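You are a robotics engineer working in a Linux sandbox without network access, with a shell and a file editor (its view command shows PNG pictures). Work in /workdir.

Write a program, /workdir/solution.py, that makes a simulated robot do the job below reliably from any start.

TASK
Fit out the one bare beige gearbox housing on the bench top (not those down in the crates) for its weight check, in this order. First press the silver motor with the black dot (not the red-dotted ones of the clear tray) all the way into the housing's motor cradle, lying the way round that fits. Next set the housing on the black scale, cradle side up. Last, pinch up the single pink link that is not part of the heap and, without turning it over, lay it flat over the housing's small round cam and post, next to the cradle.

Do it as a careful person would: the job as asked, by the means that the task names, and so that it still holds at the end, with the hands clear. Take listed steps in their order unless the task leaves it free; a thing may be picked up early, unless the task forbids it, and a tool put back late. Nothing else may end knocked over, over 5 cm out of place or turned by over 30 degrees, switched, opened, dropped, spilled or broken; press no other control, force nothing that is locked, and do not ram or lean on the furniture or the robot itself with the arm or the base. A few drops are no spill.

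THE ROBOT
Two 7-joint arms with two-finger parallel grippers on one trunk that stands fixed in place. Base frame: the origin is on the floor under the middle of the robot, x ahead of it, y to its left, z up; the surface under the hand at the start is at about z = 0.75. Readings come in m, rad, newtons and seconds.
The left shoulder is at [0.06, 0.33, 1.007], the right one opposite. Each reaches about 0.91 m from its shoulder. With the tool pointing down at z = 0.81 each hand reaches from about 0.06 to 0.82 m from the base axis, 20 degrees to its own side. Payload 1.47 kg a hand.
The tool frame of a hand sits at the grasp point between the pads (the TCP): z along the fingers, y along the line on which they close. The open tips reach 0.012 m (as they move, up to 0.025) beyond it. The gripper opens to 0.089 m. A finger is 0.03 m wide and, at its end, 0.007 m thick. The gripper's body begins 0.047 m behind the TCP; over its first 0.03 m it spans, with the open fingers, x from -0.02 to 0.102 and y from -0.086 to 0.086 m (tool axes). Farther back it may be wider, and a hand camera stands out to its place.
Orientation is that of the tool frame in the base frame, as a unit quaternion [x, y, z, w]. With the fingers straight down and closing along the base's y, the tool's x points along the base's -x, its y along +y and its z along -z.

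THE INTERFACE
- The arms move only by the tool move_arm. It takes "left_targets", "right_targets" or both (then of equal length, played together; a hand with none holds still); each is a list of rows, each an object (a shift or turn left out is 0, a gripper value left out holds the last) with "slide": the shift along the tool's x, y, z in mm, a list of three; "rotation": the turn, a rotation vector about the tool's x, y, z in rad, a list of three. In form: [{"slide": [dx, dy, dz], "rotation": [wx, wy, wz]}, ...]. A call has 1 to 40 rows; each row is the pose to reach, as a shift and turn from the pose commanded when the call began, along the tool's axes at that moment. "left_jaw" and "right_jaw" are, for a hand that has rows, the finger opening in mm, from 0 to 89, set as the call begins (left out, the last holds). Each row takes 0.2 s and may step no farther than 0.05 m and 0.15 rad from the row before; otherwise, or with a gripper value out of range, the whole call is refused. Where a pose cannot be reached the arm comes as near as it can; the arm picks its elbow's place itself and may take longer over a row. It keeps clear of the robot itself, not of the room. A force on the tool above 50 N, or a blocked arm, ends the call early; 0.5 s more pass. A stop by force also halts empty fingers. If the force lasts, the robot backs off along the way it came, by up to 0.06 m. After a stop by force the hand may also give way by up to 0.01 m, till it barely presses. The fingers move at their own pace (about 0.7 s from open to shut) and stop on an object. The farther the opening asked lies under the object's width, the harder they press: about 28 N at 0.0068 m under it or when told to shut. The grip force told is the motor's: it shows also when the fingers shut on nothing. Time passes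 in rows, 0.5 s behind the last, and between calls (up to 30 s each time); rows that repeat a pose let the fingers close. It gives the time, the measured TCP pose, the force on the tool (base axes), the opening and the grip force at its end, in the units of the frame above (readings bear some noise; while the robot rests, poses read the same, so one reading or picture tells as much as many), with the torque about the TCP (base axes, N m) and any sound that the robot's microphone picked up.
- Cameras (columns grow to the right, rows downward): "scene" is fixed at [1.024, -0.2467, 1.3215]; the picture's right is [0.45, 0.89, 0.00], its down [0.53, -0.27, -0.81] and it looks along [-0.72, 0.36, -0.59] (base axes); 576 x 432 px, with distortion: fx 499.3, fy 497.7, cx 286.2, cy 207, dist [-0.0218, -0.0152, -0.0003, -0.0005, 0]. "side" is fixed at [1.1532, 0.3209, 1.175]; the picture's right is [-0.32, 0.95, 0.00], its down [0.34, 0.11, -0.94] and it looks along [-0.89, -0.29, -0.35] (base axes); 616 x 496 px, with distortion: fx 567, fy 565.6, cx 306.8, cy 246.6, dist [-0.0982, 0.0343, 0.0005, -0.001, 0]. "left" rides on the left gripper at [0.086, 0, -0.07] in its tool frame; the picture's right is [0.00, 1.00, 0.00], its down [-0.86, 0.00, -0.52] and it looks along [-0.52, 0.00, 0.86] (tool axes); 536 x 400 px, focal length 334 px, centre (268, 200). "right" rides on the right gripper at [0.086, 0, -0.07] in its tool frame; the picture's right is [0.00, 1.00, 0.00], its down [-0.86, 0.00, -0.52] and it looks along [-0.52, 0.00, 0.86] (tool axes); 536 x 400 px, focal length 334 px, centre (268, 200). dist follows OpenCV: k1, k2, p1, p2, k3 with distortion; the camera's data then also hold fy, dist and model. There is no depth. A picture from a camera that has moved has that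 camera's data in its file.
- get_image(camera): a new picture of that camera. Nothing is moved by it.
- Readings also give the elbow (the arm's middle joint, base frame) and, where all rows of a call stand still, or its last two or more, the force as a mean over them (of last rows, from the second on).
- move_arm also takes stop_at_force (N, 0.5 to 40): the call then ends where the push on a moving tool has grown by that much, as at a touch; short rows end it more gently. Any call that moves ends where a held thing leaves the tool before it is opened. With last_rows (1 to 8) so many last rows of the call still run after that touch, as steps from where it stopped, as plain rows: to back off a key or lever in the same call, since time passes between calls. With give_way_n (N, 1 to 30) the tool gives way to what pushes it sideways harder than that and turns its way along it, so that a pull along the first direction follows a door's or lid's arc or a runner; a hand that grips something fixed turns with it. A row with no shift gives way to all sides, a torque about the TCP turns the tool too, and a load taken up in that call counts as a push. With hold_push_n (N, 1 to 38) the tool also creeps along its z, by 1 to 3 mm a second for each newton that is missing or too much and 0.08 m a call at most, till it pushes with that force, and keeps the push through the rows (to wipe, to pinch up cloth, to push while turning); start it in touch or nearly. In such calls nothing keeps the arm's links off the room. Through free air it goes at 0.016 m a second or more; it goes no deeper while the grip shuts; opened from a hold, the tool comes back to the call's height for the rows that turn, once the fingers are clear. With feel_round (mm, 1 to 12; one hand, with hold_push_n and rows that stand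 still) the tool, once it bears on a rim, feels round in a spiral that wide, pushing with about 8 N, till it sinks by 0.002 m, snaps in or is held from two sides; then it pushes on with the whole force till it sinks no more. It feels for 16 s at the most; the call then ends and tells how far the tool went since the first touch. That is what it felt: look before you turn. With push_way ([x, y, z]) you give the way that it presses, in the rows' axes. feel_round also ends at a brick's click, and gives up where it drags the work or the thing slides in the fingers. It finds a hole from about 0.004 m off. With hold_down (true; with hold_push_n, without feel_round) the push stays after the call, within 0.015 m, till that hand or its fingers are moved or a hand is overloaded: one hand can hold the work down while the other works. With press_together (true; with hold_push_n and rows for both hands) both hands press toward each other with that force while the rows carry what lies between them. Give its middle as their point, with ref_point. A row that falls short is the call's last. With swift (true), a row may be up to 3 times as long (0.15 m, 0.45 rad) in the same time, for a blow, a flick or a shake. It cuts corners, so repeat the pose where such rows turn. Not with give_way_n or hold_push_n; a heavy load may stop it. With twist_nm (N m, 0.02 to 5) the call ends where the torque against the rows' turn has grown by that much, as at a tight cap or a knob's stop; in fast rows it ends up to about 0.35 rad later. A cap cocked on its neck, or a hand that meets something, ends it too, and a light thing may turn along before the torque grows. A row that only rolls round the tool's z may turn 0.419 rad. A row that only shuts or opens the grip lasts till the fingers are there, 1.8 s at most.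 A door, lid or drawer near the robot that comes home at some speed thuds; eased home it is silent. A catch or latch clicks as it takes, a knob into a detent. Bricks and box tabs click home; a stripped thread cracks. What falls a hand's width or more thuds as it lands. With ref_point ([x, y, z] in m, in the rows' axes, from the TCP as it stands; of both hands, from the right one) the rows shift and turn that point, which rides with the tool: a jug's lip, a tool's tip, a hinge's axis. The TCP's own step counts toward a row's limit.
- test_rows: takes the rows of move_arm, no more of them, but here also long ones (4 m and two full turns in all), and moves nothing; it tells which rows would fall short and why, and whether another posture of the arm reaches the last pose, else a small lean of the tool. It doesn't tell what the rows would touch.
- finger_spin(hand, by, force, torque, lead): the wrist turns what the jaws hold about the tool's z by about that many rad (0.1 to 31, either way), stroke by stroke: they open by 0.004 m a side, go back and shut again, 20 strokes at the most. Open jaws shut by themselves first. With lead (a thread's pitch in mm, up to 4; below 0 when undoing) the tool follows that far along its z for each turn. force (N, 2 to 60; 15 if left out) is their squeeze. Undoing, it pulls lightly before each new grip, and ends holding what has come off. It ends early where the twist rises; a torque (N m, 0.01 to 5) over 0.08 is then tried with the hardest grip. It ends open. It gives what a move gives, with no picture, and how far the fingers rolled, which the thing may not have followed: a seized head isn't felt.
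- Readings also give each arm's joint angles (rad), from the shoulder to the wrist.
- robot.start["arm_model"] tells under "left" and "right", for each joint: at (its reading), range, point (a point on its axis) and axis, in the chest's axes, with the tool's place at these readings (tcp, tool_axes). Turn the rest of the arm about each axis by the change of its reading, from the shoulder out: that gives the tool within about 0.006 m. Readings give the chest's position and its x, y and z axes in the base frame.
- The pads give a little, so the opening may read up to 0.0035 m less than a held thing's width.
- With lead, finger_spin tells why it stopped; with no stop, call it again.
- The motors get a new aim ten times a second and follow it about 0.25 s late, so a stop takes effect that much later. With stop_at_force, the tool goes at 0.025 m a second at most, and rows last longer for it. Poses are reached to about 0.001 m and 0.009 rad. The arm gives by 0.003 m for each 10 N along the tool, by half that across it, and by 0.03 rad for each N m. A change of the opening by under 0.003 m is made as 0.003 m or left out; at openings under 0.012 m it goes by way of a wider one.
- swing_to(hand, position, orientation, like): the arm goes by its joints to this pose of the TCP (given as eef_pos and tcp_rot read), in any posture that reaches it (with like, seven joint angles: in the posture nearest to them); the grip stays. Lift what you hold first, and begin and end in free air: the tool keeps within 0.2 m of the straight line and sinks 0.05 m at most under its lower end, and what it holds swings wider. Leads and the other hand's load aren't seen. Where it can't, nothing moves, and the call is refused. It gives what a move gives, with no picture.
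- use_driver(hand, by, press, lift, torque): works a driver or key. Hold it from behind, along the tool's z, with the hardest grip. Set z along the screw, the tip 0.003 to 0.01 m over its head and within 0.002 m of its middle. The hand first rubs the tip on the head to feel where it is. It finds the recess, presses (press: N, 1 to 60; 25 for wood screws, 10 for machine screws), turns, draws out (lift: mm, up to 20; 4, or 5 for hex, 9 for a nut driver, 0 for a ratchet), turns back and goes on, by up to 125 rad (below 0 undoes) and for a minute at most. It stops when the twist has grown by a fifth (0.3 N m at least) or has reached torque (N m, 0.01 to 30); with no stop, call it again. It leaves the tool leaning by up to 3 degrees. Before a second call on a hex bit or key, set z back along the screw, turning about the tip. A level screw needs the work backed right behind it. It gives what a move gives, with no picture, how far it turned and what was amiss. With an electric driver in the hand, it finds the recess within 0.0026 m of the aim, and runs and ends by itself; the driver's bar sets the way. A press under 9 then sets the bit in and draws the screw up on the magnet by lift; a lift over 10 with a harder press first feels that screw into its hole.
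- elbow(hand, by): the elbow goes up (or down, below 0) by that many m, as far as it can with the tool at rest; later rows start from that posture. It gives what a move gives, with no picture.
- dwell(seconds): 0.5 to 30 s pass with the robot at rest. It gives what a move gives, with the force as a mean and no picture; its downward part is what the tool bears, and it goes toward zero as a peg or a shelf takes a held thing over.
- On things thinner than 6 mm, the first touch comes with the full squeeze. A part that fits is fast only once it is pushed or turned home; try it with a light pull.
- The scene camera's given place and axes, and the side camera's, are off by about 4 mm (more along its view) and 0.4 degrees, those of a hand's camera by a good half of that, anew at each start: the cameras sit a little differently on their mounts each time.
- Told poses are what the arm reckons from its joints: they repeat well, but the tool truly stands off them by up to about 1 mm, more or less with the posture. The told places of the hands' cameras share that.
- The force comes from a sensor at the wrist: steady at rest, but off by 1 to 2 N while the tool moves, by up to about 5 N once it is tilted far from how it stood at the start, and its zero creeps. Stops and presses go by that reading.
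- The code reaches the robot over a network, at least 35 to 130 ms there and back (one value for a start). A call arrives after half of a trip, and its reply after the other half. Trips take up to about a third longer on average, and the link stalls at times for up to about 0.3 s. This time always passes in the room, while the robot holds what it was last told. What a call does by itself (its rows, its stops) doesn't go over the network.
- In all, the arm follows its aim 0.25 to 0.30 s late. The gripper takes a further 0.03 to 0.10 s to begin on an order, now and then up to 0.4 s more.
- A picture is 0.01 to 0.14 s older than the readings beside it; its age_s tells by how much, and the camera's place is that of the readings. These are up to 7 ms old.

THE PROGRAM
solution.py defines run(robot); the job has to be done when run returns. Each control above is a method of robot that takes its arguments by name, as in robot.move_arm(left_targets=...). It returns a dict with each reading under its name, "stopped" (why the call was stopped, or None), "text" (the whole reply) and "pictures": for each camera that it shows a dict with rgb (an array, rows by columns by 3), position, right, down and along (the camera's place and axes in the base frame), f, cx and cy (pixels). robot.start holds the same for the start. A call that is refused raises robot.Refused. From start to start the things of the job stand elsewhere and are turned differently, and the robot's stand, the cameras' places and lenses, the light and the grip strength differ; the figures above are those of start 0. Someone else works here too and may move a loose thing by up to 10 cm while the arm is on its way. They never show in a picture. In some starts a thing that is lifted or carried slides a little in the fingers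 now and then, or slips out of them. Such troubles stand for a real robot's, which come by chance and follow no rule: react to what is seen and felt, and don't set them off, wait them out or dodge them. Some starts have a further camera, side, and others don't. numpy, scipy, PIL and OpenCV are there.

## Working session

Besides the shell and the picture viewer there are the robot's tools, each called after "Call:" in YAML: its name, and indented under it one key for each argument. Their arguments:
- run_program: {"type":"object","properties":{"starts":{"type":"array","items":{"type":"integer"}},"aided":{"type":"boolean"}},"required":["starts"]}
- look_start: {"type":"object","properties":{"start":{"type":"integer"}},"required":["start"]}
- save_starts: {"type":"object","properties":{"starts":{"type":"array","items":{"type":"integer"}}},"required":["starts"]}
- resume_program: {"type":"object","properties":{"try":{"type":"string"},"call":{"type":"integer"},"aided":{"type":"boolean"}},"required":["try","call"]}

Start 0 reads:
t: 0.0
left_eef_pos: [0.4023, 0.3509, 1.0349]
left_tcp_rot: [0.0, 1.0, -0.001, 0.001]
left_wrist_force: [0.0, 0.0, 0.0]
left_torque: [0.0, 0.0, 0.0]
left_opening: 0.0888
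left_grip_force: 0.1
left_joint angles: [-1.086, -0.707, 0.759, 2.262, 0.469, 1.449, 2.62]
left_elbow: [0.0169, 0.1701, 1.2539]
right_eef_pos: [0.4617, -0.0319, 0.966]
right_tcp_rot: [0.0, 1.0, 0.0, 0.0]
right_wrist_force: [0.0, 0.0, 0.0]
right_torque: [0.0, 0.0, 0.0]
right_opening: 0.0888
right_grip_force: 0.0
right_joint angles: [0.403, 0.106, 0.244, 1.922, -0.028, 1.117, -2.482]
right_elbow: [0.1302, -0.286, 1.293]
chest position: [0.0001, 0.0001, 1.0071]
chest axes: [[1.0, 0.0, 0.0], [0.0, 1.0, 0.0], [0.0, 0.0, 1.0]]
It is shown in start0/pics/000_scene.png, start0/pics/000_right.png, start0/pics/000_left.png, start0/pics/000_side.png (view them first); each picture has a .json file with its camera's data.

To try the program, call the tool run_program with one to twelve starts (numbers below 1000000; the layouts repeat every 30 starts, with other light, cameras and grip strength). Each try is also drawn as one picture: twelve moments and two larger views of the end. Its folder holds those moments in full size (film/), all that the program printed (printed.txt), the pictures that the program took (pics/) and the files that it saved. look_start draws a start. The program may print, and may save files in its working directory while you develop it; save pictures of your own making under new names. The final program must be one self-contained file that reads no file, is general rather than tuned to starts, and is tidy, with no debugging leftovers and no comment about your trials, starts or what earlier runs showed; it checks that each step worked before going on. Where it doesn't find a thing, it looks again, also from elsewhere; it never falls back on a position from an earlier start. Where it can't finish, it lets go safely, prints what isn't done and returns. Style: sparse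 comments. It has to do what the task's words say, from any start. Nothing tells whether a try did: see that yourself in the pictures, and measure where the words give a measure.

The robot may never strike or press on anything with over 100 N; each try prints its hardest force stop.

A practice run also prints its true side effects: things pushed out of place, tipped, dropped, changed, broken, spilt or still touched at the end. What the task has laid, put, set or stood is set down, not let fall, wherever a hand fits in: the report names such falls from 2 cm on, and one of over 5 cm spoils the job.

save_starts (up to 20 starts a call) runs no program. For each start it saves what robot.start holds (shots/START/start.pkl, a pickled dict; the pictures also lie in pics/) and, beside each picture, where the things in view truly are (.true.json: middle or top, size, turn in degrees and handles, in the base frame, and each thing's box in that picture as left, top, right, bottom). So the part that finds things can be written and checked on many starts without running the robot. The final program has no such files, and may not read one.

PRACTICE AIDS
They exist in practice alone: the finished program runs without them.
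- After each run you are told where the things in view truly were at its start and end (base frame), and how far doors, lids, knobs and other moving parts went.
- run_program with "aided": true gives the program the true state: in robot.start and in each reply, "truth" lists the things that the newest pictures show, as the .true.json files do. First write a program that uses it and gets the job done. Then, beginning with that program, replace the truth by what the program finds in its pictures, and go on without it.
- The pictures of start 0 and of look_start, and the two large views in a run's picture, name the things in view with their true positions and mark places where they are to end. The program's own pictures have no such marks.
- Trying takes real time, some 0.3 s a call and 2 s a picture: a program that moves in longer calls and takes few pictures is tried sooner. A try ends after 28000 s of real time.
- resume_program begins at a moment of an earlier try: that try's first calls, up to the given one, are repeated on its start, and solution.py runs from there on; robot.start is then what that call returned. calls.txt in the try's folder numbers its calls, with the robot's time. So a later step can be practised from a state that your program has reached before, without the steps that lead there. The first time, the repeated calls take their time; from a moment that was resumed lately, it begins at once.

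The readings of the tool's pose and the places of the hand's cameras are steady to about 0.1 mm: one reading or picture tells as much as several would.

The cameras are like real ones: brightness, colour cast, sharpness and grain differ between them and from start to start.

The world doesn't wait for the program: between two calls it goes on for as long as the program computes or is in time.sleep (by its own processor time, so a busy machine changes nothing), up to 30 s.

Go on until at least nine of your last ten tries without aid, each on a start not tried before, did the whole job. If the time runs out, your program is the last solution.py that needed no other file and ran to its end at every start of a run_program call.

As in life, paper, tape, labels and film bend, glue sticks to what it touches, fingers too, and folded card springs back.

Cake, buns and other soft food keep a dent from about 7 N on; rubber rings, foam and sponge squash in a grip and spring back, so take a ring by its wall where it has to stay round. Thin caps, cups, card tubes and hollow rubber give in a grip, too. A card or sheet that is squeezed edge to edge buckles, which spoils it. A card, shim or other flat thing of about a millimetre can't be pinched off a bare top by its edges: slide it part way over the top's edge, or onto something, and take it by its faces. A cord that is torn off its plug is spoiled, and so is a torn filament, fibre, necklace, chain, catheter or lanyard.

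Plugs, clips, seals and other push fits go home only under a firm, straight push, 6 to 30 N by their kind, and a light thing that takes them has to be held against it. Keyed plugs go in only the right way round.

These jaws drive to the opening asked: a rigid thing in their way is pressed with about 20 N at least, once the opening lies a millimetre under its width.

```bash
cd /workdir; ls -laR . | head -50; cat start0/pics/*.json; nproc; free -g; python3 -c "import sys, cv2, scipy, numpy; print(sys.version, cv2.__version__, scipy.__version__, numpy.__version__)"; pip list 2>/dev/null
```

```text
.:
total 16
drwxr-xr-x  4 agent agent 4096 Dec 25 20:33 .
drwxr-xr-x 22 root  root  4096 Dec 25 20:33 ..
drwxr-xr-x  2 agent agent 4096 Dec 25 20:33 pics
drwxr-xr-x  3 agent agent 4096 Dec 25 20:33 start0

./pics:
total 8
drwxr-xr-x 2 agent agent 4096 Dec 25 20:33 .
drwxr-xr-x 4 agent agent 4096 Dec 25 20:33 ..

./start0:
total 12
drwxr-xr-x 3 agent agent 4096 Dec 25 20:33 .
drwxr-xr-x 4 agent agent 4096 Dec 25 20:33 ..
drwxr-xr-x 2 agent agent 4096 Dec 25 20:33 pics

./start0/pics:
total 1364
drwxr-xr-x 2 agent agent   4096 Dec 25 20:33 .
drwxr-xr-x 3 agent agent   4096 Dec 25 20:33 ..
-rw-r--r-- 1 agent agent    196 Jan  1  1970 000_left.json
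-rw-r--r-- 1 agent agent 297524 Jan  1  1970 000_left.png
-rw-r--r-- 1 agent agent    195 Jan  1  1970 000_right.json
-rw-r--r-- 1 agent agent 284227 Jan  1  1970 000_right.png
-rw-r--r-- 1 agent agent    278 Jan  1  1970 000_scene.json
-rw-r--r-- 1 agent agent 359661 Jan  1  1970 000_scene.png
-rw-r--r-- 1 agent agent    275 Jan  1  1970 000_side.json
-rw-r--r-- 1 agent agent 425950 Jan  1  1970 000_side.png
{"position": [0.3167, 0.3508, 1.1044], "right": [0.0007, 1.0, -0.0038], "down": [0.8551, 0.0014, 0.5184], "along": [0.5184, -0.0036, -0.8551], "f": 333.5, "cx": 268.0, "cy": 200.0, "age_s": 0.049}{"position": [0.3763, -0.0319, 1.0368], "right": [0.0007, 1.0, -0.002], "down": [0.8557, 0.0004, 0.5175], "along": [0.5175, -0.002, -0.8557], "f": 333.5, "cx": 268.0, "cy": 200.0, "age_s": 0.048}{"position": [1.024, -0.2467, 1.3215], "right": [0.4522, 0.8919, 0.0], "down": [0.5272, -0.2673, -0.8066], "along": [-0.7194, 0.3648, -0.5911], "f": 499.3, "cx": 286.2, "cy": 207.0, "fy": 497.7, "dist": [-0.0218, -0.0152, -0.0003, -0.0005, 0], "model": "radial", "age_s": 0.121}{"position": [1.1532, 0.3209, 1.175], "right": [-0.3151, 0.9491, 0.0], "down": [0.3364, 0.1117, -0.9351], "along": [-0.8874, -0.2946, -0.3545], "f": 567.0, "cx": 306.8, "cy": 246.6, "fy": 565.6, "dist": [-0.0982, 0.0343, 0.0005, -0.001, 0], "model": "radial", "age_s": 0.102}2
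               total        used        free      shared  buff/cache   available
Mem:               3           0           3           0           0           3
Swap:              0           0           0
3.13.15 (main, Aug  5 2026, 12:25:43) [GCC 15.3.0] 4.12.0 1.16.1 2.3.5
```

View /workdir/start0/pics/000_scene.png

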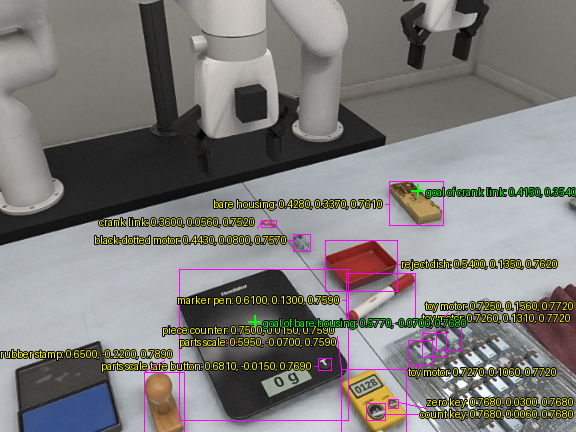

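View /workdir/start0/pics/000_right.png

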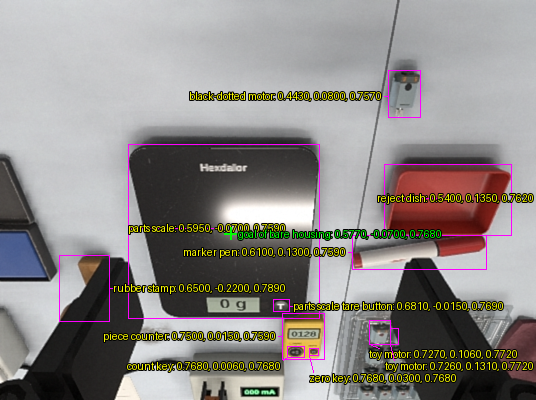

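View /workdir/start0/pics/000_left.png

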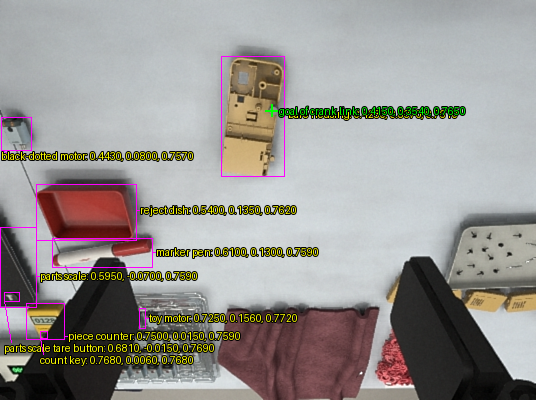

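View /workdir/start0/pics/000_side.png

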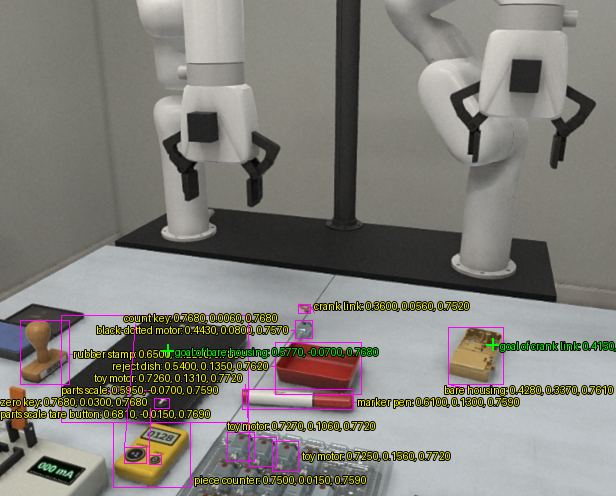

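Call:
save_starts:
  starts: [0,1,2,3,4,5,6,7,8,9,10,11,12,13,14,15,16,17,18,19]

```text
shots/0: start.pkl, pics/000_scene.true.json, pics/000_right.true.json, pics/000_left.true.json, pics/000_side.true.json
shots/1: start.pkl, pics/000_scene.true.json, pics/000_right.true.json, pics/000_left.true.json, pics/000_side.true.json
shots/2: start.pkl, pics/000_scene.true.json, pics/000_right.true.json, pics/000_left.true.json, pics/000_side.true.json
shots/3: start.pkl, pics/000_scene.true.json, pics/000_right.true.json, pics/000_left.true.json, pics/000_side.true.json
shots/4: start.pkl, pics/000_scene.true.json, pics/000_right.true.json, pics/000_left.true.json, pics/000_side.true.json
shots/5: start.pkl, pics/000_scene.true.json, pics/000_right.true.json, pics/000_left.true.json, pics/000_side.true.json
shots/6: start.pkl, pics/000_scene.true.json, pics/000_right.true.json, pics/000_left.true.json, pics/000_side.true.json
shots/7: start.pkl, pics/000_scene.true.json, pics/000_right.true.json, pics/000_left.true.json, pics/000_side.true.json
shots/8: start.pkl, pics/000_scene.true.json, pics/000_right.true.json, pics/000_left.true.json, pics/000_side.true.json
shots/9: start.pkl, pics/000_scene.true.json, pics/000_right.true.json, pics/000_left.true.json, pics/000_side.true.json
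shots/10: start.pkl, pics/000_scene.true.json, pics/000_right.true.json, pics/000_left.true.json, pics/000_side.true.json
shots/11: start.pkl, pics/000_scene.true.json, pics/000_right.true.json, pics/000_left.true.json, pics/000_side.true.json
shots/12: start.pkl, pics/000_scene.true.json, pics/000_right.true.json, pics/000_left.true.json, pics/000_side.true.json
shots/13: start.pkl, pics/000_scene.true.json, pics/000_right.true.json, pics/000_left.true.json, pics/000_side.true.json
shots/14: start.pkl, pics/000_scene.true.json, pics/000_right.true.json, pics/000_left.true.json, pics/000_side.true.json
shots/15: start.pkl, pics/000_scene.true.json, pics/000_right.true.json, pics/000_left.true.json, pics/000_side.true.json
shots/16: start.pkl, pics/000_scene.true.json, pics/000_right.true.json, pics/000_left.true.json, pics/000_side.true.json
shots/17: start.pkl, pics/000_scene.true.json, pics/000_right.true.json, pics/000_left.true.json, pics/000_side.true.json
shots/18: start.pkl, pics/000_scene.true.json, pics/000_right.true.json, pics/000_left.true.json, pics/000_side.true.json
shots/19: start.pkl, pics/000_scene.true.json, pics/000_right.true.json, pics/000_left.true.json, pics/000_side.true.json
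```

```bash
cd /workdir; ls shots/0 shots/0/pics; python3 -c "
import json,pickle
for c in ['scene','left']:
    d=json.load(open('shots/0/pics/000_%s.true.json'%c))
    print(type(d))
    for e in (d if isinstance(d,list) else d.items()): print(e)
s=pickle.load(open('shots/0/start.pkl','rb'))
for k,v in s.items():
    if k!='pictures': print(k,v)
for k,v in s['pictures'].items(): print(k,{a:(b if a!='rgb' else b.shape) for a,b in v.items()})
"
```

```text
shots/0:
pics
start.pkl

shots/0/pics:
000_left.json
000_left.png
000_left.true.json
000_right.json
000_right.png
000_right.true.json
000_scene.json
000_scene.png
000_scene.true.json
000_side.json
000_side.png
000_side.true.json
<class 'dict'>
('time_s', 0.0)
('things', [{'name': 'bare housing', 'centre': [0.428, 0.337, 0.761], 'size': [0.057, 0.12, 0.022], 'yaw': 81.0, 'tilt': 0, 'foot_top_z': [0.75, 0.772], 'box': [389, 181, 443, 225]}, {'name': 'parts scale pan', 'top': [0.577, -0.07, 0.768], 'size': [0.146, 0.14], 'yaw': 90.0}, {'name': 'crank link', 'centre': [0.36, 0.056, 0.752], 'size': [0.028, 0.019, 0.003], 'yaw': -154.0, 'tilt': 0, 'foot_top_z': [0.75, 0.753], 'box': [261, 220, 276, 227]}, {'name': 'cam and post', 'top': [0.415, 0.354, 0.765], 'size': [0.032, 0.022], 'yaw': 81.0}, {'name': 'black-dotted motor', 'centre': [0.443, 0.08, 0.757], 'size': [0.02, 0.037, 0.015], 'yaw': 90.0, 'tilt': 0, 'foot_top_z': [0.75, 0.765], 'box': [293, 234, 310, 251]}, {'name': 'parts scale', 'centre': [0.595, -0.07, 0.759], 'size': [0.17, 0.22, 0.018], 'yaw': 90.0, 'tilt': 0, 'foot_top_z': [0.75, 0.768], 'box': [179, 269, 348, 420]}, {'name': 'reject dish', 'centre': [0.54, 0.135, 0.762], 'size': [0.1, 0.07, 0.025], 'yaw': 90.0, 'tilt': 0, 'foot_top_z': [0.75, 0.775], 'box': [325, 240, 397, 291]}, {'name': 'parts scale tare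 button', 'centre': [0.681, -0.015, 0.769], 'handles': [[0.681, -0.015, 0.771]], 'moves': 'slides', 'axis': [0.0, 0.0, -1.0], 'now': -0.0, 'shut_open': [0.0, 0.002], 'box': [318, 358, 331, 370]}, {'name': 'marker pen', 'centre': [0.61, 0.13, 0.759], 'size': [0.135, 0.02, 0.018], 'yaw': 102.0, 'tilt': 0, 'foot_top_z': [0.75, 0.768], 'box': [346, 273, 415, 323]}, {'name': 'rubber stamp', 'centre': [0.65, -0.22, 0.789], 'size': [0.062, 0.032, 0.078], 'yaw': -180.0, 'tilt': 0, 'foot_top_z': [0.75, 0.828], 'handles': [[0.65, -0.22, 0.811]], 'box': [144, 372, 184, 436]}, {'name': 'toy motor', 'centre': [0.727, 0.106, 0.772], 'size': [0.02, 0.037, 0.015], 'yaw': 91.0, 'tilt': 0, 'foot_top_z': [0.765, 0.78], 'box': [408, 340, 432, 365]}, {'name': 'piece counter', 'centre': [0.75, 0.015, 0.759], 'size': [0.05, 0.075, 0.018], 'yaw': 90.0, 'tilt': 0, 'foot_top_z': [0.75, 0.768], 'box': [341, 369, 406, 435]}, {'name': 'toy motor', 'centre': [0.726, 0.131, 0.772], 'size': [0.02, 0.037, 0.015], 'yaw': 92.0, 'tilt': 0, 'foot_top_z': [0.765, 0.78], 'box': [422, 333, 446, 357]}, {'name': 'count key', 'centre': [0.768, 0.006, 0.768], 'handles': [[0.768, 0.006, 0.769]], 'moves': 'slides', 'axis': [0.0, 0.0, -1.0], 'now': -0.0, 'shut_open': [0.0, 0.002], 'box': [366, 403, 385, 420]}, {'name': 'zero key', 'centre': [0.768, 0.03, 0.768], 'handles': [[0.768, 0.03, 0.769]], 'moves': 'slides', 'axis': [0.0, 0.0, -1.0], 'now': -0.0, 'shut_open': [0.0, 0.002], 'box': [388, 399, 398, 408]}, {'name': 'toy motor', 'centre': [0.725, 0.156, 0.772], 'size': [0.02, 0.037, 0.015], 'yaw': 91.0, 'tilt': 0, 'foot_top_z': [0.765, 0.78], 'box': [436, 326, 461, 350]}])
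<class 'dict'>
('time_s', 0.0)
('things', [{'name': 'bare housing', 'centre': [0.428, 0.337, 0.761], 'size': [0.057, 0.12, 0.022], 'yaw': 81.0, 'tilt': 0, 'foot_top_z': [0.75, 0.772], 'box': [221, 56, 284, 176]}, {'name': 'parts scale pan', 'top': [0.577, -0.07, 0.768], 'size': [0.146, 0.14], 'yaw': 90.0}, {'name': 'crank link', 'centre': [0.36, 0.056, 0.752], 'size': [0.028, 0.019, 0.003], 'yaw': -154.0, 'tilt': 0, 'foot_top_z': [0.75, 0.753]}, {'name': 'cam and post', 'top': [0.415, 0.354, 0.765], 'size': [0.032, 0.022], 'yaw': 81.0}, {'name': 'black-dotted motor', 'centre': [0.443, 0.08, 0.757], 'size': [0.02, 0.037, 0.015], 'yaw': 90.0, 'tilt': 0, 'foot_top_z': [0.75, 0.765], 'box': [1, 117, 31, 150]}, {'name': 'parts scale', 'centre': [0.595, -0.07, 0.759], 'size': [0.17, 0.22, 0.018], 'yaw': 90.0, 'tilt': 0, 'foot_top_z': [0.75, 0.768], 'box': [0, 227, 36, 307]}, {'name': 'reject dish', 'centre': [0.54, 0.135, 0.762], 'size': [0.1, 0.07, 0.025], 'yaw': 90.0, 'tilt': 0, 'foot_top_z': [0.75, 0.775], 'box': [36, 184, 136, 240]}, {'name': 'parts scale tare button', 'centre': [0.681, -0.015, 0.769], 'handles': [[0.681, -0.015, 0.771]], 'moves': 'slides', 'axis': [0.0, 0.0, -1.0], 'now': -0.0, 'shut_open': [0.0, 0.002], 'box': [4, 292, 19, 301]}, {'name': 'marker pen', 'centre': [0.61, 0.13, 0.759], 'size': [0.135, 0.02, 0.018], 'yaw': 102.0, 'tilt': 0, 'foot_top_z': [0.75, 0.768], 'box': [52, 238, 152, 267]}, {'name': 'rubber stamp', 'centre': [0.65, -0.22, 0.789], 'size': [0.062, 0.032, 0.078], 'yaw': -180.0, 'tilt': 0, 'foot_top_z': [0.75, 0.828], 'handles': [[0.65, -0.22, 0.811]]}, {'name': 'toy motor', 'centre': [0.727, 0.106, 0.772], 'size': [0.02, 0.037, 0.015], 'yaw': 91.0, 'tilt': 0, 'foot_top_z': [0.765, 0.78]}, {'name': 'piece counter', 'centre': [0.75, 0.015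, 0.759], 'size': [0.05, 0.075, 0.018], 'yaw': 90.0, 'tilt': 0, 'foot_top_z': [0.75, 0.768], 'box': [26, 303, 64, 339]}, {'name': 'toy motor', 'centre': [0.726, 0.131, 0.772], 'size': [0.02, 0.037, 0.015], 'yaw': 92.0, 'tilt': 0, 'foot_top_z': [0.765, 0.78]}, {'name': 'count key', 'centre': [0.768, 0.006, 0.768], 'handles': [[0.768, 0.006, 0.769]], 'moves': 'slides', 'axis': [0.0, 0.0, -1.0], 'now': -0.0, 'shut_open': [0.0, 0.002], 'box': [40, 331, 47, 338]}, {'name': 'zero key', 'centre': [0.768, 0.03, 0.768], 'handles': [[0.768, 0.03, 0.769]], 'moves': 'slides', 'axis': [0.0, 0.0, -1.0], 'now': -0.0, 'shut_open': [0.0, 0.002]}, {'name': 'toy motor', 'centre': [0.725, 0.156, 0.772], 'size': [0.02, 0.037, 0.015], 'yaw': 91.0, 'tilt': 0, 'foot_top_z': [0.765, 0.78], 'box': [139, 308, 145, 328]}])
stopped None
text t: 0.0
left_eef_pos: [0.4023, 0.3509, 1.0349]
left_tcp_rot: [0.0, 1.0, -0.001, 0.001]
left_wrist_force: [0.0, 0.0, 0.0]
left_torque: [0.0, 0.0, 0.0]
left_opening: 0.0888
left_grip_force: 0.1
left_joint angles: [-1.086, -0.707, 0.759, 2.262, 0.469, 1.449, 2.62]
left_elbow: [0.0169, 0.1701, 1.2539]
right_eef_pos: [0.4617, -0.0319, 0.966]
right_tcp_rot: [0.0, 1.0, 0.0, 0.0]
right_wrist_force: [0.0, 0.0, 0.0]
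right_torque: [0.0, 0.0, 0.0]
right_opening: 0.0888
right_grip_force: 0.0
right_joint angles: [0.403, 0.106, 0.244, 1.922, -0.028, 1.117, -2.482]
right_elbow: [0.1302, -0.286, 1.293]
chest position: [0.0001, 0.0001, 1.0071]
chest axes: [[1.0, 0.0, 0.0], [0.0, 1.0, 0.0], [0.0, 0.0, 1.0]]
t 0.0
left_eef_pos [0.4023, 0.3509, 1.0349]
left_tcp_rot [0.0, 1.0, -0.001, 0.001]
left_wrist_force [0.0, 0.0, 0.0]
left_torque [0.0, 0.0, 0.0]
left_opening 0.0888
left_grip_force 0.1
left_joint angles [-1.086, -0.707, 0.759, 2.262, 0.469, 1.449, 2.62]
left_elbow [0.0169, 0.1701, 1.2539]
right_eef_pos [0.4617, -0.0319, 0.966]
right_tcp_rot [0.0, 1.0, 0.0, 0.0]
right_wrist_force [0.0, 0.0, 0.0]
right_torque [0.0, 0.0, 0.0]
right_opening 0.0888
right_grip_force 0.0
right_joint angles [0.403, 0.106, 0.244, 1.922, -0.028, 1.117, -2.482]
right_elbow [0.1302, -0.286, 1.293]
chest position [0.0001, 0.0001, 1.0071]
chest axes [[1.0, 0.0, 0.0], [0.0, 1.0, 0.0], [0.0, 0.0, 1.0]]
arm_model {'left': {'at': [-1.08594, -0.70721, 0.75957, 2.26125, 0.46967, 1.44915, 2.61922], 'range': [[-3.05433, 3.05433], [-2.02458, 2.05949], [-3.05433, 3.05433], [-0.05236, 3.15905], [-3.05433, 3.05433], [-1.65806, 3.10669], [-3.05433, 3.05433]], 'point': [[0.06, 0.33, 0.0], [0.06, 0.33, 0.0], [-0.0287, 0.1616, 0.2227], [0.0167, 0.1703, 0.2475], [0.3362, 0.3136, 0.2747], [0.3362, 0.3136, 0.2747], [0.4022, 0.3513, 0.1778]], 'axis': [[0.0, 0.0, -1.0], [-0.8847, 0.4661, 0.0], [0.3029, 0.5749, -0.7601], [-0.3975, 0.8011, 0.4474], [-0.8607, -0.4946, 0.1209], [-0.4985, 0.8669, -0.0021], [-0.0014, 0.0015, 1.0]], 'slides': [False, False, False, False, False, False, False], 'tcp': [0.4024, 0.3511, 0.028], 'tool_axes': [[-1.0, 0.0006, -0.0014], [0.0006, 1.0, -0.0015], [0.0014, -0.0015, -1.0]]}, 'right': {'at': [0.40369, 0.10594,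 0.24452, 1.92108, -0.02845, 1.11771, -2.48186], 'range': [[-3.05433, 3.05433], [-2.02458, 2.05949], [-3.05433, 3.05433], [-0.05236, 3.15905], [-3.05433, 3.05433], [-1.65806, 3.10669], [-3.05433, 3.05433]], 'point': [[0.06, -0.33, 0.0], [0.06, -0.33, 0.0], [0.0885, -0.3178, 0.2914], [0.1301, -0.2862, 0.286], [0.4016, -0.0785, 0.2057], [0.4016, -0.0785, 0.2057], [0.4617, -0.032, 0.1087]], 'axis': [[0.0, 0.0, 1.0], [-0.3928, 0.9196, 0.0], [0.0973, 0.0416, 0.9944], [-0.6025, 0.7977, 0.0256], [0.7106, 0.5508, -0.4377], [-0.6127, 0.7903, 0.0], [0.0001, 0.0, -1.0]], 'slides': [False, False, False, False, False, False, False], 'tcp': [0.4617, -0.032, -0.0411], 'tool_axes': [[-1.0, 0.0003, -0.0001], [0.0003, 1.0, 0.0], [0.0001, 0.0, -1.0]]}}
scene {'position': array([ 1.024 , -0.2467,  1.3215]), 'right': array([0.4522, 0.8919, 0.    ]), 'down': array([ 0.5272, -0.2673, -0.8066]), 'along': array([-0.7194,  0.3648, -0.5911]), 'f': 499.3, 'cx': 286.2, 'cy': 207.0, 'fy': 497.7, 'dist': array([-0.0218, -0.0152, -0.0003, -0.0005,  0.    ]), 'model': 'radial', 'age_s': 0.121, 'rgb': (432, 576, 3)}
right {'position': array([ 0.3763, -0.0319,  1.0368]), 'right': array([ 7.e-04,  1.e+00, -2.e-03]), 'down': array([8.557e-01, 4.000e-04, 5.175e-01]), 'along': array([ 0.5175, -0.002 , -0.8557]), 'f': 333.5, 'cx': 268.0, 'cy': 200.0, 'age_s': 0.048, 'rgb': (400, 536, 3)}
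left {'position': array([0.3167, 0.3508, 1.1044]), 'right': array([ 7.0e-04,  1.0e+00, -3.8e-03]), 'down': array([0.8551, 0.0014, 0.5184]), 'along': array([ 0.5184, -0.0036, -0.8551]), 'f': 333.5, 'cx': 268.0, 'cy': 200.0, 'age_s': 0.049, 'rgb': (400, 536, 3)}
side {'position': array([1.1532, 0.3209, 1.175 ]), 'right': array([-0.3151,  0.9491,  0.    ]), 'down': array([ 0.3364,  0.1117, -0.9351]), 'along': array([-0.8874, -0.2946, -0.3545]), 'f': 567.0, 'cx': 306.8, 'cy': 246.6, 'fy': 565.6, 'dist': array([-0.0982,  0.0343,  0.0005, -0.001 ,  0.    ]), 'model': 'radial', 'age_s': 0.102, 'rgb': (496, 616, 3)}
```

Call:
save_starts:
  starts: [20,21,22,23,24,25,26,27,28,29]

```text
shots/20: start.pkl, pics/000_scene.true.json, pics/000_right.true.json, pics/000_left.true.json, pics/000_side.true.json
shots/21: start.pkl, pics/000_scene.true.json, pics/000_right.true.json, pics/000_left.true.json, pics/000_side.true.json
shots/22: start.pkl, pics/000_scene.true.json, pics/000_right.true.json, pics/000_left.true.json, pics/000_side.true.json
shots/23: start.pkl, pics/000_scene.true.json, pics/000_right.true.json, pics/000_left.true.json, pics/000_side.true.json
shots/24: start.pkl, pics/000_scene.true.json, pics/000_right.true.json, pics/000_left.true.json, pics/000_side.true.json
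shots/25: start.pkl, pics/000_scene.true.json, pics/000_right.true.json, pics/000_left.true.json, pics/000_side.true.json
shots/26: start.pkl, pics/000_scene.true.json, pics/000_right.true.json, pics/000_left.true.json, pics/000_side.true.json
shots/27: start.pkl, pics/000_scene.true.json, pics/000_right.true.json, pics/000_left.true.json, pics/000_side.true.json
shots/28: start.pkl, pics/000_scene.true.json, pics/000_right.true.json, pics/000_left.true.json, pics/000_side.true.json
shots/29: start.pkl, pics/000_scene.true.json, pics/000_right.true.json, pics/000_left.true.json, pics/000_side.true.json
```

```bash
cd /workdir; mkdir -p dev; cat > dev/summ.py <<'E'
import json,pickle,glob,numpy as np,cv2
for s in range(30):
    T={}
    for f in glob.glob(f'shots/{s}/pics/*.true.json'):
        for t in json.load(open(f))['things']: T[t['name']]=t
    st=pickle.load(open(f'shots/{s}/start.pkl','rb'))
    def g(n):
        t=T.get(n)
        if not t: return None
        return (t.get('centre',t.get('top')),t['yaw'])
    print(s,'H',g('bare housing'),'M',g('black-dotted motor'),'L',g('crank link'),'P',g('parts scale pan'),list(st['pictures']), st['left_eef_pos'],st['right_eef_pos'])
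    print('    ',[ (n,t['size']) for n,t in T.items() if n in('bare housing','crank link','black-dotted motor','parts scale')], sorted(set(T)-{'bare housing','crank link','black-dotted motor','parts scale','cam and post','parts scale pan','parts scale tare button'}))
for k in range(3):
    ims=[]
    for s in range(k*12,min(30,k*12+12)):
        st=pickle.load(open(f'shots/{s}/start.pkl','rb'))
        im=cv2.resize(st['pictures']['scene']['rgb'][...,::-1],(480,360)); cv2.putText(im,str(s),(5,25),0,1,(0,0,255),2); ims.append(im)
    while len(ims)<12: ims.append(ims[0]*0)
    cv2.imwrite(f'dev/sc{k}.png',np.vstack([np.hstack(ims[i*4:i*4+4]) for i in range(3)]))
E
python3 dev/summ.py
```

```text
0 H ([0.428, 0.337, 0.761], 81.0) M ([0.443, 0.08, 0.757], 90.0) L ([0.36, 0.056, 0.752], -154.0) P ([0.577, -0.07, 0.768], 90.0) ['scene', 'right', 'left', 'side'] [0.4023, 0.3509, 1.0349] [0.4617, -0.0319, 0.966]
     [('bare housing', [0.057, 0.12, 0.022]), ('crank link', [0.028, 0.019, 0.003]), ('black-dotted motor', [0.02, 0.037, 0.015]), ('parts scale', [0.17, 0.22, 0.018])] ['count key', 'marker pen', 'piece counter', 'reject dish', 'rubber stamp', 'toy motor', 'zero key']
1 H ([0.368, 0.207, 0.761], 62.0) M ([0.443, 0.03, 0.757], 90.0) L ([0.414, -0.103, 0.752], -56.0) P ([0.577, -0.12, 0.768], 90.0) ['scene', 'right', 'left', 'side'] [0.3846, 0.2571, 1.0571] [0.4309, -0.1689, 1.0008]
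     [('bare housing', [0.057, 0.12, 0.022]), ('crank link', [0.028, 0.019, 0.003]), ('parts scale', [0.17, 0.22, 0.018]), ('black-dotted motor', [0.02, 0.037, 0.015])] ['contact arm', 'count key', 'ink pad', 'marker pen', 'piece counter', 'reject dish', 'rubber stamp', 'toy motor', 'zero key']
2 H ([0.33, 0.18, 0.761], 32.0) M ([0.443, 0.03, 0.757], 90.0) L ([0.397, -0.067, 0.752], -157.0) P ([0.577, -0.12, 0.768], 90.0) ['scene', 'right', 'left', 'side'] [0.4729, 0.2312, 0.9652] [0.4309, -0.1682, 1.0404]
     [('bare housing', [0.057, 0.12, 0.022]), ('crank link', [0.028, 0.019, 0.003]), ('black-dotted motor', [0.02, 0.037, 0.015]), ('parts scale', [0.17, 0.22, 0.018])] ['marker pen', 'reject dish', 'rubber stamp', 'toy motor']
3 H ([0.414, 0.29, 0.761], 22.0) M ([0.493, 0.08, 0.757], 90.0) L ([0.468, -0.032, 0.752], -57.0) P ([0.627, -0.07, 0.768], 90.0) ['scene', 'right', 'left', 'side'] [0.4465, 0.3233, 1.0509] [0.3907, -0.0283, 1.0485]
     [('bare housing', [0.057, 0.12, 0.022]), ('crank link', [0.028, 0.019, 0.003]), ('black-dotted motor', [0.02, 0.037, 0.015]), ('parts scale', [0.17, 0.22, 0.018])] ['marker pen', 'reject dish']
4 H ([0.399, 0.189, 0.761], -82.0) M ([0.493, -0.02, 0.757], 90.0) L ([0.42, -0.079, 0.752], 75.0) P ([0.627, -0.17, 0.768], 90.0) ['scene', 'right', 'left', 'side'] [0.4243, 0.1845, 1.0344] [0.3597, -0.1544, 0.9536]
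     [('bare housing', [0.057, 0.12, 0.022]), ('crank link', [0.028, 0.019, 0.003]), ('black-dotted motor', [0.02, 0.037, 0.015]), ('parts scale', [0.17, 0.22, 0.018])] ['ink pad', 'marker pen', 'reject dish', 'rubber stamp', 'toy motor']
5 H ([0.448, 0.116, 0.761], -9.0) M ([0.493, 0.03, 0.757], 90.0) L ([0.5, -0.086, 0.752], -48.0) P ([0.627, -0.12, 0.768], 90.0) ['scene', 'right', 'left', 'side'] [0.4067, 0.2207, 1.0419] [0.4438, -0.1319, 0.9962]
     [('bare housing', [0.057, 0.12, 0.022]), ('crank link', [0.028, 0.019, 0.003]), ('black-dotted motor', [0.02, 0.037, 0.015]), ('parts scale', [0.17, 0.22, 0.018])] ['contact arm', 'count key', 'ink pad', 'marker pen', 'piece counter', 'reject dish', 'rubber stamp', 'toy motor']
6 H ([0.325, 0.175, 0.761], 163.0) M ([0.443, 0.03, 0.757], 90.0) L ([0.377, -0.031, 0.752], -118.0) P ([0.577, -0.12, 0.768], 90.0) ['scene', 'right', 'left', 'side'] [0.4642, 0.2096, 1.0386] [0.4473, -0.1199, 1.0137]
     [('bare housing', [0.057, 0.12, 0.022]), ('crank link', [0.028, 0.019, 0.003]), ('parts scale', [0.17, 0.22, 0.018]), ('black-dotted motor', [0.02, 0.037, 0.015])] ['ink pad', 'marker pen', 'reject dish', 'rubber stamp', 'toy motor']
7 H ([0.438, 0.165, 0.761], -33.0) M ([0.443, -0.02, 0.757], 90.0) L ([0.404, -0.102, 0.752], 112.0) P ([0.577, -0.17, 0.768], 90.0) ['scene', 'right', 'left', 'side'] [0.4713, 0.2508, 0.9611] [0.5941, -0.1937, 0.9718]
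     [('bare housing', [0.057, 0.12, 0.022]), ('crank link', [0.028, 0.019, 0.003]), ('parts scale', [0.17, 0.22, 0.018]), ('black-dotted motor', [0.02, 0.037, 0.015])] ['contact arm', 'count key', 'ink pad', 'marker pen', 'piece counter', 'reject dish', 'rubber stamp', 'toy motor', 'zero key']
8 H ([0.435, 0.239, 0.761], 121.0) M ([0.443, 0.03, 0.757], 90.0) L ([0.43, -0.008, 0.752], -16.0) P ([0.577, -0.12, 0.768], 90.0) ['scene', 'right', 'left', 'side'] [0.4653, 0.3459, 1.056] [0.4547, -0.0864, 1.0516]
     [('bare housing', [0.057, 0.12, 0.022]), ('crank link', [0.028, 0.019, 0.003]), ('black-dotted motor', [0.02, 0.037, 0.015]), ('parts scale', [0.17, 0.22, 0.018])] ['contact arm', 'count key', 'marker pen', 'motor cover', 'piece counter', 'reject dish', 'rubber stamp', 'toy motor']
9 H ([0.388, 0.149, 0.761], -54.0) M ([0.443, 0.03, 0.757], 90.0) L ([0.382, -0.077, 0.752], -139.0) P ([0.577, -0.12, 0.768], 90.0) ['scene', 'right', 'left', 'side'] [0.5823, 0.2675, 0.9553] [0.4446, -0.1274, 0.98]
     [('bare housing', [0.057, 0.12, 0.022]), ('crank link', [0.028, 0.019, 0.003]), ('parts scale', [0.17, 0.22, 0.018]), ('black-dotted motor', [0.02, 0.037, 0.015])] ['marker pen', 'reject dish', 'toy motor']
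10 H ([0.314, 0.194, 0.761], -66.0) M ([0.443, 0.08, 0.757], 90.0) L ([0.439, 0.04, 0.752], -23.0) P ([0.577, -0.07, 0.768], 90.0) ['scene', 'right', 'left', 'side'] [0.471, 0.3455, 0.9919] [0.5169, -0.0814, 0.9503]
     [('bare housing', [0.057, 0.12, 0.022]), ('crank link', [0.028, 0.019, 0.003]), ('parts scale', [0.17, 0.22, 0.018]), ('black-dotted motor', [0.02, 0.037, 0.015])] ['contact arm', 'count key', 'ink pad', 'marker pen', 'piece counter', 'reject dish', 'rubber stamp', 'toy motor', 'zero key']
11 H ([0.468, 0.232, 0.761], 44.0) M None L ([0.338, -0.072, 0.752], -4.0) P ([0.577, -0.12, 0.768], 90.0) ['scene', 'right', 'left', 'side'] [0.4701, 0.3391, 1.0376] [0.6179, -0.1351, 0.959]
     [('bare housing', [0.057, 0.12, 0.022]), ('crank link', [0.028, 0.019, 0.003]), ('parts scale', [0.17, 0.22, 0.018])] ['contact arm', 'count key', 'marker pen', 'motor tester', 'piece counter', 'rubber stamp', 'toy motor', 'zero key']
12 H ([0.404, 0.118, 0.761], 126.0) M ([0.493, 0.03, 0.757], 90.0) L ([0.429, -0.083, 0.752], 41.0) P ([0.627, -0.12, 0.768], 90.0) ['scene', 'right', 'left', 'side'] [0.4284, 0.1756, 1.0192] [0.4454, -0.1244, 1.0034]
     [('bare housing', [0.057, 0.12, 0.022]), ('crank link', [0.028, 0.019, 0.003]), ('black-dotted motor', [0.02, 0.037, 0.015]), ('parts scale', [0.17, 0.22, 0.018])] ['ink pad', 'marker pen', 'piece counter', 'reject dish', 'rubber stamp', 'toy motor']
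13 H ([0.391, 0.18, 0.761], -59.0) M ([0.443, 0.08, 0.757], 90.0) L ([0.333, 0.028, 0.752], 97.0) P ([0.577, -0.07, 0.768], 90.0) ['scene', 'right', 'left', 'side'] [0.467, 0.2592, 1.0104] [0.4403, -0.1421, 0.9929]
     [('bare housing', [0.057, 0.12, 0.022]), ('crank link', [0.028, 0.019, 0.003]), ('parts scale', [0.17, 0.22, 0.018]), ('black-dotted motor', [0.02, 0.037, 0.015])] ['ink pad', 'marker pen', 'reject dish', 'rubber stamp', 'toy motor']
14 H ([0.358, 0.223, 0.761], -143.0) M ([0.443, 0.08, 0.757], 90.0) L ([0.341, -0.059, 0.752], 120.0) P ([0.577, -0.07, 0.768], 90.0) ['scene', 'right', 'left', 'side'] [0.468, 0.2565, 0.994] [0.4583, -0.0648, 1.009]
     [('bare housing', [0.057, 0.12, 0.022]), ('crank link', [0.028, 0.019, 0.003]), ('parts scale', [0.17, 0.22, 0.018]), ('black-dotted motor', [0.02, 0.037, 0.015])] ['marker pen', 'reject dish', 'rubber stamp', 'toy motor']
15 H ([0.402, 0.115, 0.761], 63.0) M ([0.493, 0.03, 0.757], 90.0) L ([0.385, -0.104, 0.752], -23.0) P ([0.627, -0.12, 0.768], 90.0) ['scene', 'right', 'left', 'side'] [0.5903, 0.2962, 0.9692] [0.4429, -0.1341, 1.0192]
     [('bare housing', [0.057, 0.12, 0.022]), ('crank link', [0.028, 0.019, 0.003]), ('black-dotted motor', [0.02, 0.037, 0.015]), ('parts scale', [0.17, 0.22, 0.018])] ['marker pen', 'motor cover', 'reject dish', 'toy motor']
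16 H ([0.318, 0.12, 0.761], 56.0) M ([0.443, -0.02, 0.757], 90.0) L ([0.395, -0.132, 0.752], -164.0) P ([0.577, -0.17, 0.768], 90.0) ['scene', 'right', 'left', 'side'] [0.4295, 0.1719, 1.0312] [0.4667, -0.2724, 1.0171]
     [('bare housing', [0.057, 0.12, 0.022]), ('crank link', [0.028, 0.019, 0.003]), ('parts scale', [0.17, 0.22, 0.018]), ('black-dotted motor', [0.02, 0.037, 0.015])] ['contact arm', 'ink pad', 'marker pen', 'reject dish', 'rubber stamp', 'toy motor']
17 H ([0.303, 0.168, 0.761], -141.0) M ([0.443, 0.03, 0.757], 90.0) L ([0.361, -0.042, 0.752], -57.0) P ([0.577, -0.12, 0.768], 90.0) ['scene', 'right', 'left', 'side'] [0.4631, 0.2353, 1.0356] [0.4494, -0.1086, 1.0401]
     [('bare housing', [0.057, 0.12, 0.022]), ('crank link', [0.028, 0.019, 0.003]), ('parts scale', [0.17, 0.22, 0.018]), ('black-dotted motor', [0.02, 0.037, 0.015])] ['marker pen', 'reject dish', 'rubber stamp', 'toy motor']
18 H ([0.369, 0.133, 0.761], 39.0) M ([0.493, 0.03, 0.757], 90.0) L ([0.445, -0.087, 0.752], -11.0) P ([0.627, -0.12, 0.768], 90.0) ['scene', 'right', 'left', 'side'] [0.4622, 0.2676, 1.0161] [0.4364, -0.1544, 1.0421]
     [('bare housing', [0.057, 0.12, 0.022]), ('crank link', [0.028, 0.019, 0.003]), ('black-dotted motor', [0.02, 0.037, 0.015]), ('parts scale', [0.17, 0.22, 0.018])] ['ink pad', 'marker pen', 'motor cover', 'reject dish', 'rubber stamp', 'toy motor']
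19 H ([0.339, 0.144, 0.761], -113.0) M ([0.443, -0.02, 0.757], 90.0) L ([0.45, -0.155, 0.752], 110.0) P ([0.577, -0.17, 0.768], 90.0) ['scene', 'right', 'left', 'side'] [0.4254, 0.1831, 1.0287] [0.4544, -0.2442, 0.9883]
     [('bare housing', [0.057, 0.12, 0.022]), ('crank link', [0.028, 0.019, 0.003]), ('parts scale', [0.17, 0.22, 0.018]), ('black-dotted motor', [0.02, 0.037, 0.015])] ['contact arm', 'count key', 'ink pad', 'marker pen', 'piece counter', 'reject dish', 'rubber stamp', 'toy motor']
20 H ([0.348, 0.082, 0.761], 72.0) M ([0.443, -0.02, 0.757], 90.0) L ([0.447, -0.09, 0.752], 82.0) P ([0.577, -0.17, 0.768], 90.0) ['scene', 'right', 'left', 'side'] [0.4223, 0.1899, 1.0168] [0.4799, -0.2691, 0.975]
     [('bare housing', [0.057, 0.12, 0.022]), ('crank link', [0.028, 0.019, 0.003]), ('parts scale', [0.17, 0.22, 0.018]), ('black-dotted motor', [0.02, 0.037, 0.015])] ['contact arm', 'count key', 'ink pad', 'marker pen', 'piece counter', 'reject dish', 'rubber stamp', 'toy motor', 'zero key']
21 H ([0.427, 0.103, 0.761], 70.0) M ([0.493, 0.03, 0.757], 90.0) L ([0.414, -0.025, 0.752], -150.0) P ([0.627, -0.12, 0.768], 90.0) ['scene', 'right', 'left', 'side'] [0.5437, 0.2112, 0.96] [0.4206, -0.1933, 1.031]
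     [('bare housing', [0.057, 0.12, 0.022]), ('crank link', [0.028, 0.019, 0.003]), ('black-dotted motor', [0.02, 0.037, 0.015]), ('parts scale', [0.17, 0.22, 0.018])] ['marker pen', 'reject dish', 'toy motor']
22 H ([0.368, 0.184, 0.761], 106.0) M ([0.443, -0.02, 0.757], 90.0) L ([0.403, -0.113, 0.752], 116.0) P ([0.577, -0.17, 0.768], 90.0) ['scene', 'right', 'left', 'side'] [0.4155, 0.2045, 1.0541] [0.4322, -0.1654, 1.0399]
     [('bare housing', [0.057, 0.12, 0.022]), ('crank link', [0.028, 0.019, 0.003]), ('black-dotted motor', [0.02, 0.037, 0.015]), ('parts scale', [0.17, 0.22, 0.018])] ['contact arm', 'count key', 'ink pad', 'marker pen', 'piece counter', 'reject dish', 'rubber stamp', 'toy motor']
23 H ([0.349, 0.211, 0.761], 162.0) M ([0.443, -0.02, 0.757], 90.0) L ([0.34, -0.103, 0.752], -77.0) P ([0.577, -0.17, 0.768], 90.0) ['scene', 'right', 'left', 'side'] [0.4788, 0.2366, 0.9623] [0.3662, -0.1386, 0.95]
     [('bare housing', [0.057, 0.12, 0.022]), ('crank link', [0.028, 0.019, 0.003]), ('black-dotted motor', [0.02, 0.037, 0.015]), ('parts scale', [0.17, 0.22, 0.018])] ['marker pen', 'motor cover', 'reject dish', 'rubber stamp', 'toy motor']
24 H ([0.29, 0.141, 0.761], 29.0) M ([0.443, 0.03, 0.757], 90.0) L ([0.436, -0.103, 0.752], -55.0) P ([0.577, -0.12, 0.768], 90.0) ['scene', 'right', 'left', 'side'] [0.492, 0.2071, 0.982] [0.417, -0.2007, 1.0363]
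     [('bare housing', [0.057, 0.12, 0.022]), ('crank link', [0.028, 0.019, 0.003]), ('black-dotted motor', [0.02, 0.037, 0.015]), ('parts scale', [0.17, 0.22, 0.018])] ['marker pen', 'reject dish', 'rubber stamp', 'toy motor']
25 H ([0.453, 0.192, 0.761], 2.0) M ([0.443, 0.08, 0.757], 90.0) L ([0.414, 0.032, 0.752], -145.0) P ([0.577, -0.07, 0.768], 90.0) ['scene', 'right', 'left', 'side'] [0.4462, 0.2533, 0.9978] [0.3819, -0.0865, 1.0562]
     [('bare housing', [0.057, 0.12, 0.022]), ('crank link', [0.028, 0.019, 0.003]), ('black-dotted motor', [0.02, 0.037, 0.015]), ('parts scale', [0.17, 0.22, 0.018])] ['marker pen', 'reject dish', 'rubber stamp', 'toy motor']
26 H ([0.379, 0.21, 0.761], -149.0) M None L ([0.34, -0.1, 0.752], -42.0) P ([0.577, -0.12, 0.768], 90.0) ['scene', 'right', 'left', 'side'] [0.3933, 0.2444, 1.0579] [0.6014, -0.2005, 0.9575]
     [('bare housing', [0.057, 0.12, 0.022]), ('crank link', [0.028, 0.019, 0.003]), ('parts scale', [0.17, 0.22, 0.018])] ['contact arm', 'count key', 'ink pad', 'motor tester', 'motor tester cord', 'motor tester plug', 'piece counter', 'rubber stamp', 'toy motor', 'zero key']
27 H ([0.398, 0.239, 0.761], 70.0) M ([0.493, 0.08, 0.757], 90.0) L ([0.451, -0.024, 0.752], 54.0) P ([0.627, -0.07, 0.768], 90.0) ['scene', 'right', 'left', 'side'] [0.4361, 0.3076, 1.0053] [0.4568, -0.0749, 1.0104]
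     [('bare housing', [0.057, 0.12, 0.022]), ('crank link', [0.028, 0.019, 0.003]), ('black-dotted motor', [0.02, 0.037, 0.015]), ('parts scale', [0.17, 0.22, 0.018])] ['contact arm', 'ink pad', 'marker pen', 'piece counter', 'reject dish', 'rubber stamp', 'toy motor']
28 H ([0.383, 0.295, 0.761], 4.0) M ([0.493, 0.08, 0.757], 90.0) L ([0.471, -0.008, 0.752], -144.0) P ([0.627, -0.07, 0.768], 90.0) ['scene', 'right', 'left', 'side'] [0.5455, 0.3701, 0.9746] [0.4624, -0.0247, 0.9666]
     [('bare housing', [0.057, 0.12, 0.022]), ('crank link', [0.028, 0.019, 0.003]), ('black-dotted motor', [0.02, 0.037, 0.015]), ('parts scale', [0.17, 0.22, 0.018])] ['marker pen', 'motor cover', 'reject dish', 'rubber stamp', 'toy motor', 'washer-head screw']
29 H ([0.336, 0.095, 0.761], -12.0) M ([0.443, 0.03, 0.757], 90.0) L ([0.393, -0.042, 0.752], 101.0) P ([0.577, -0.12, 0.768], 90.0) ['scene', 'right', 'left', 'side'] [0.4259, 0.1796, 1.0323] [0.4191, -0.1962, 1.0131]
     [('bare housing', [0.057, 0.12, 0.022]), ('crank link', [0.028, 0.019, 0.003]), ('black-dotted motor', [0.02, 0.037, 0.015]), ('parts scale', [0.17, 0.22, 0.018])] ['ink pad', 'marker pen', 'reject dish', 'rubber stamp', 'toy motor']
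```

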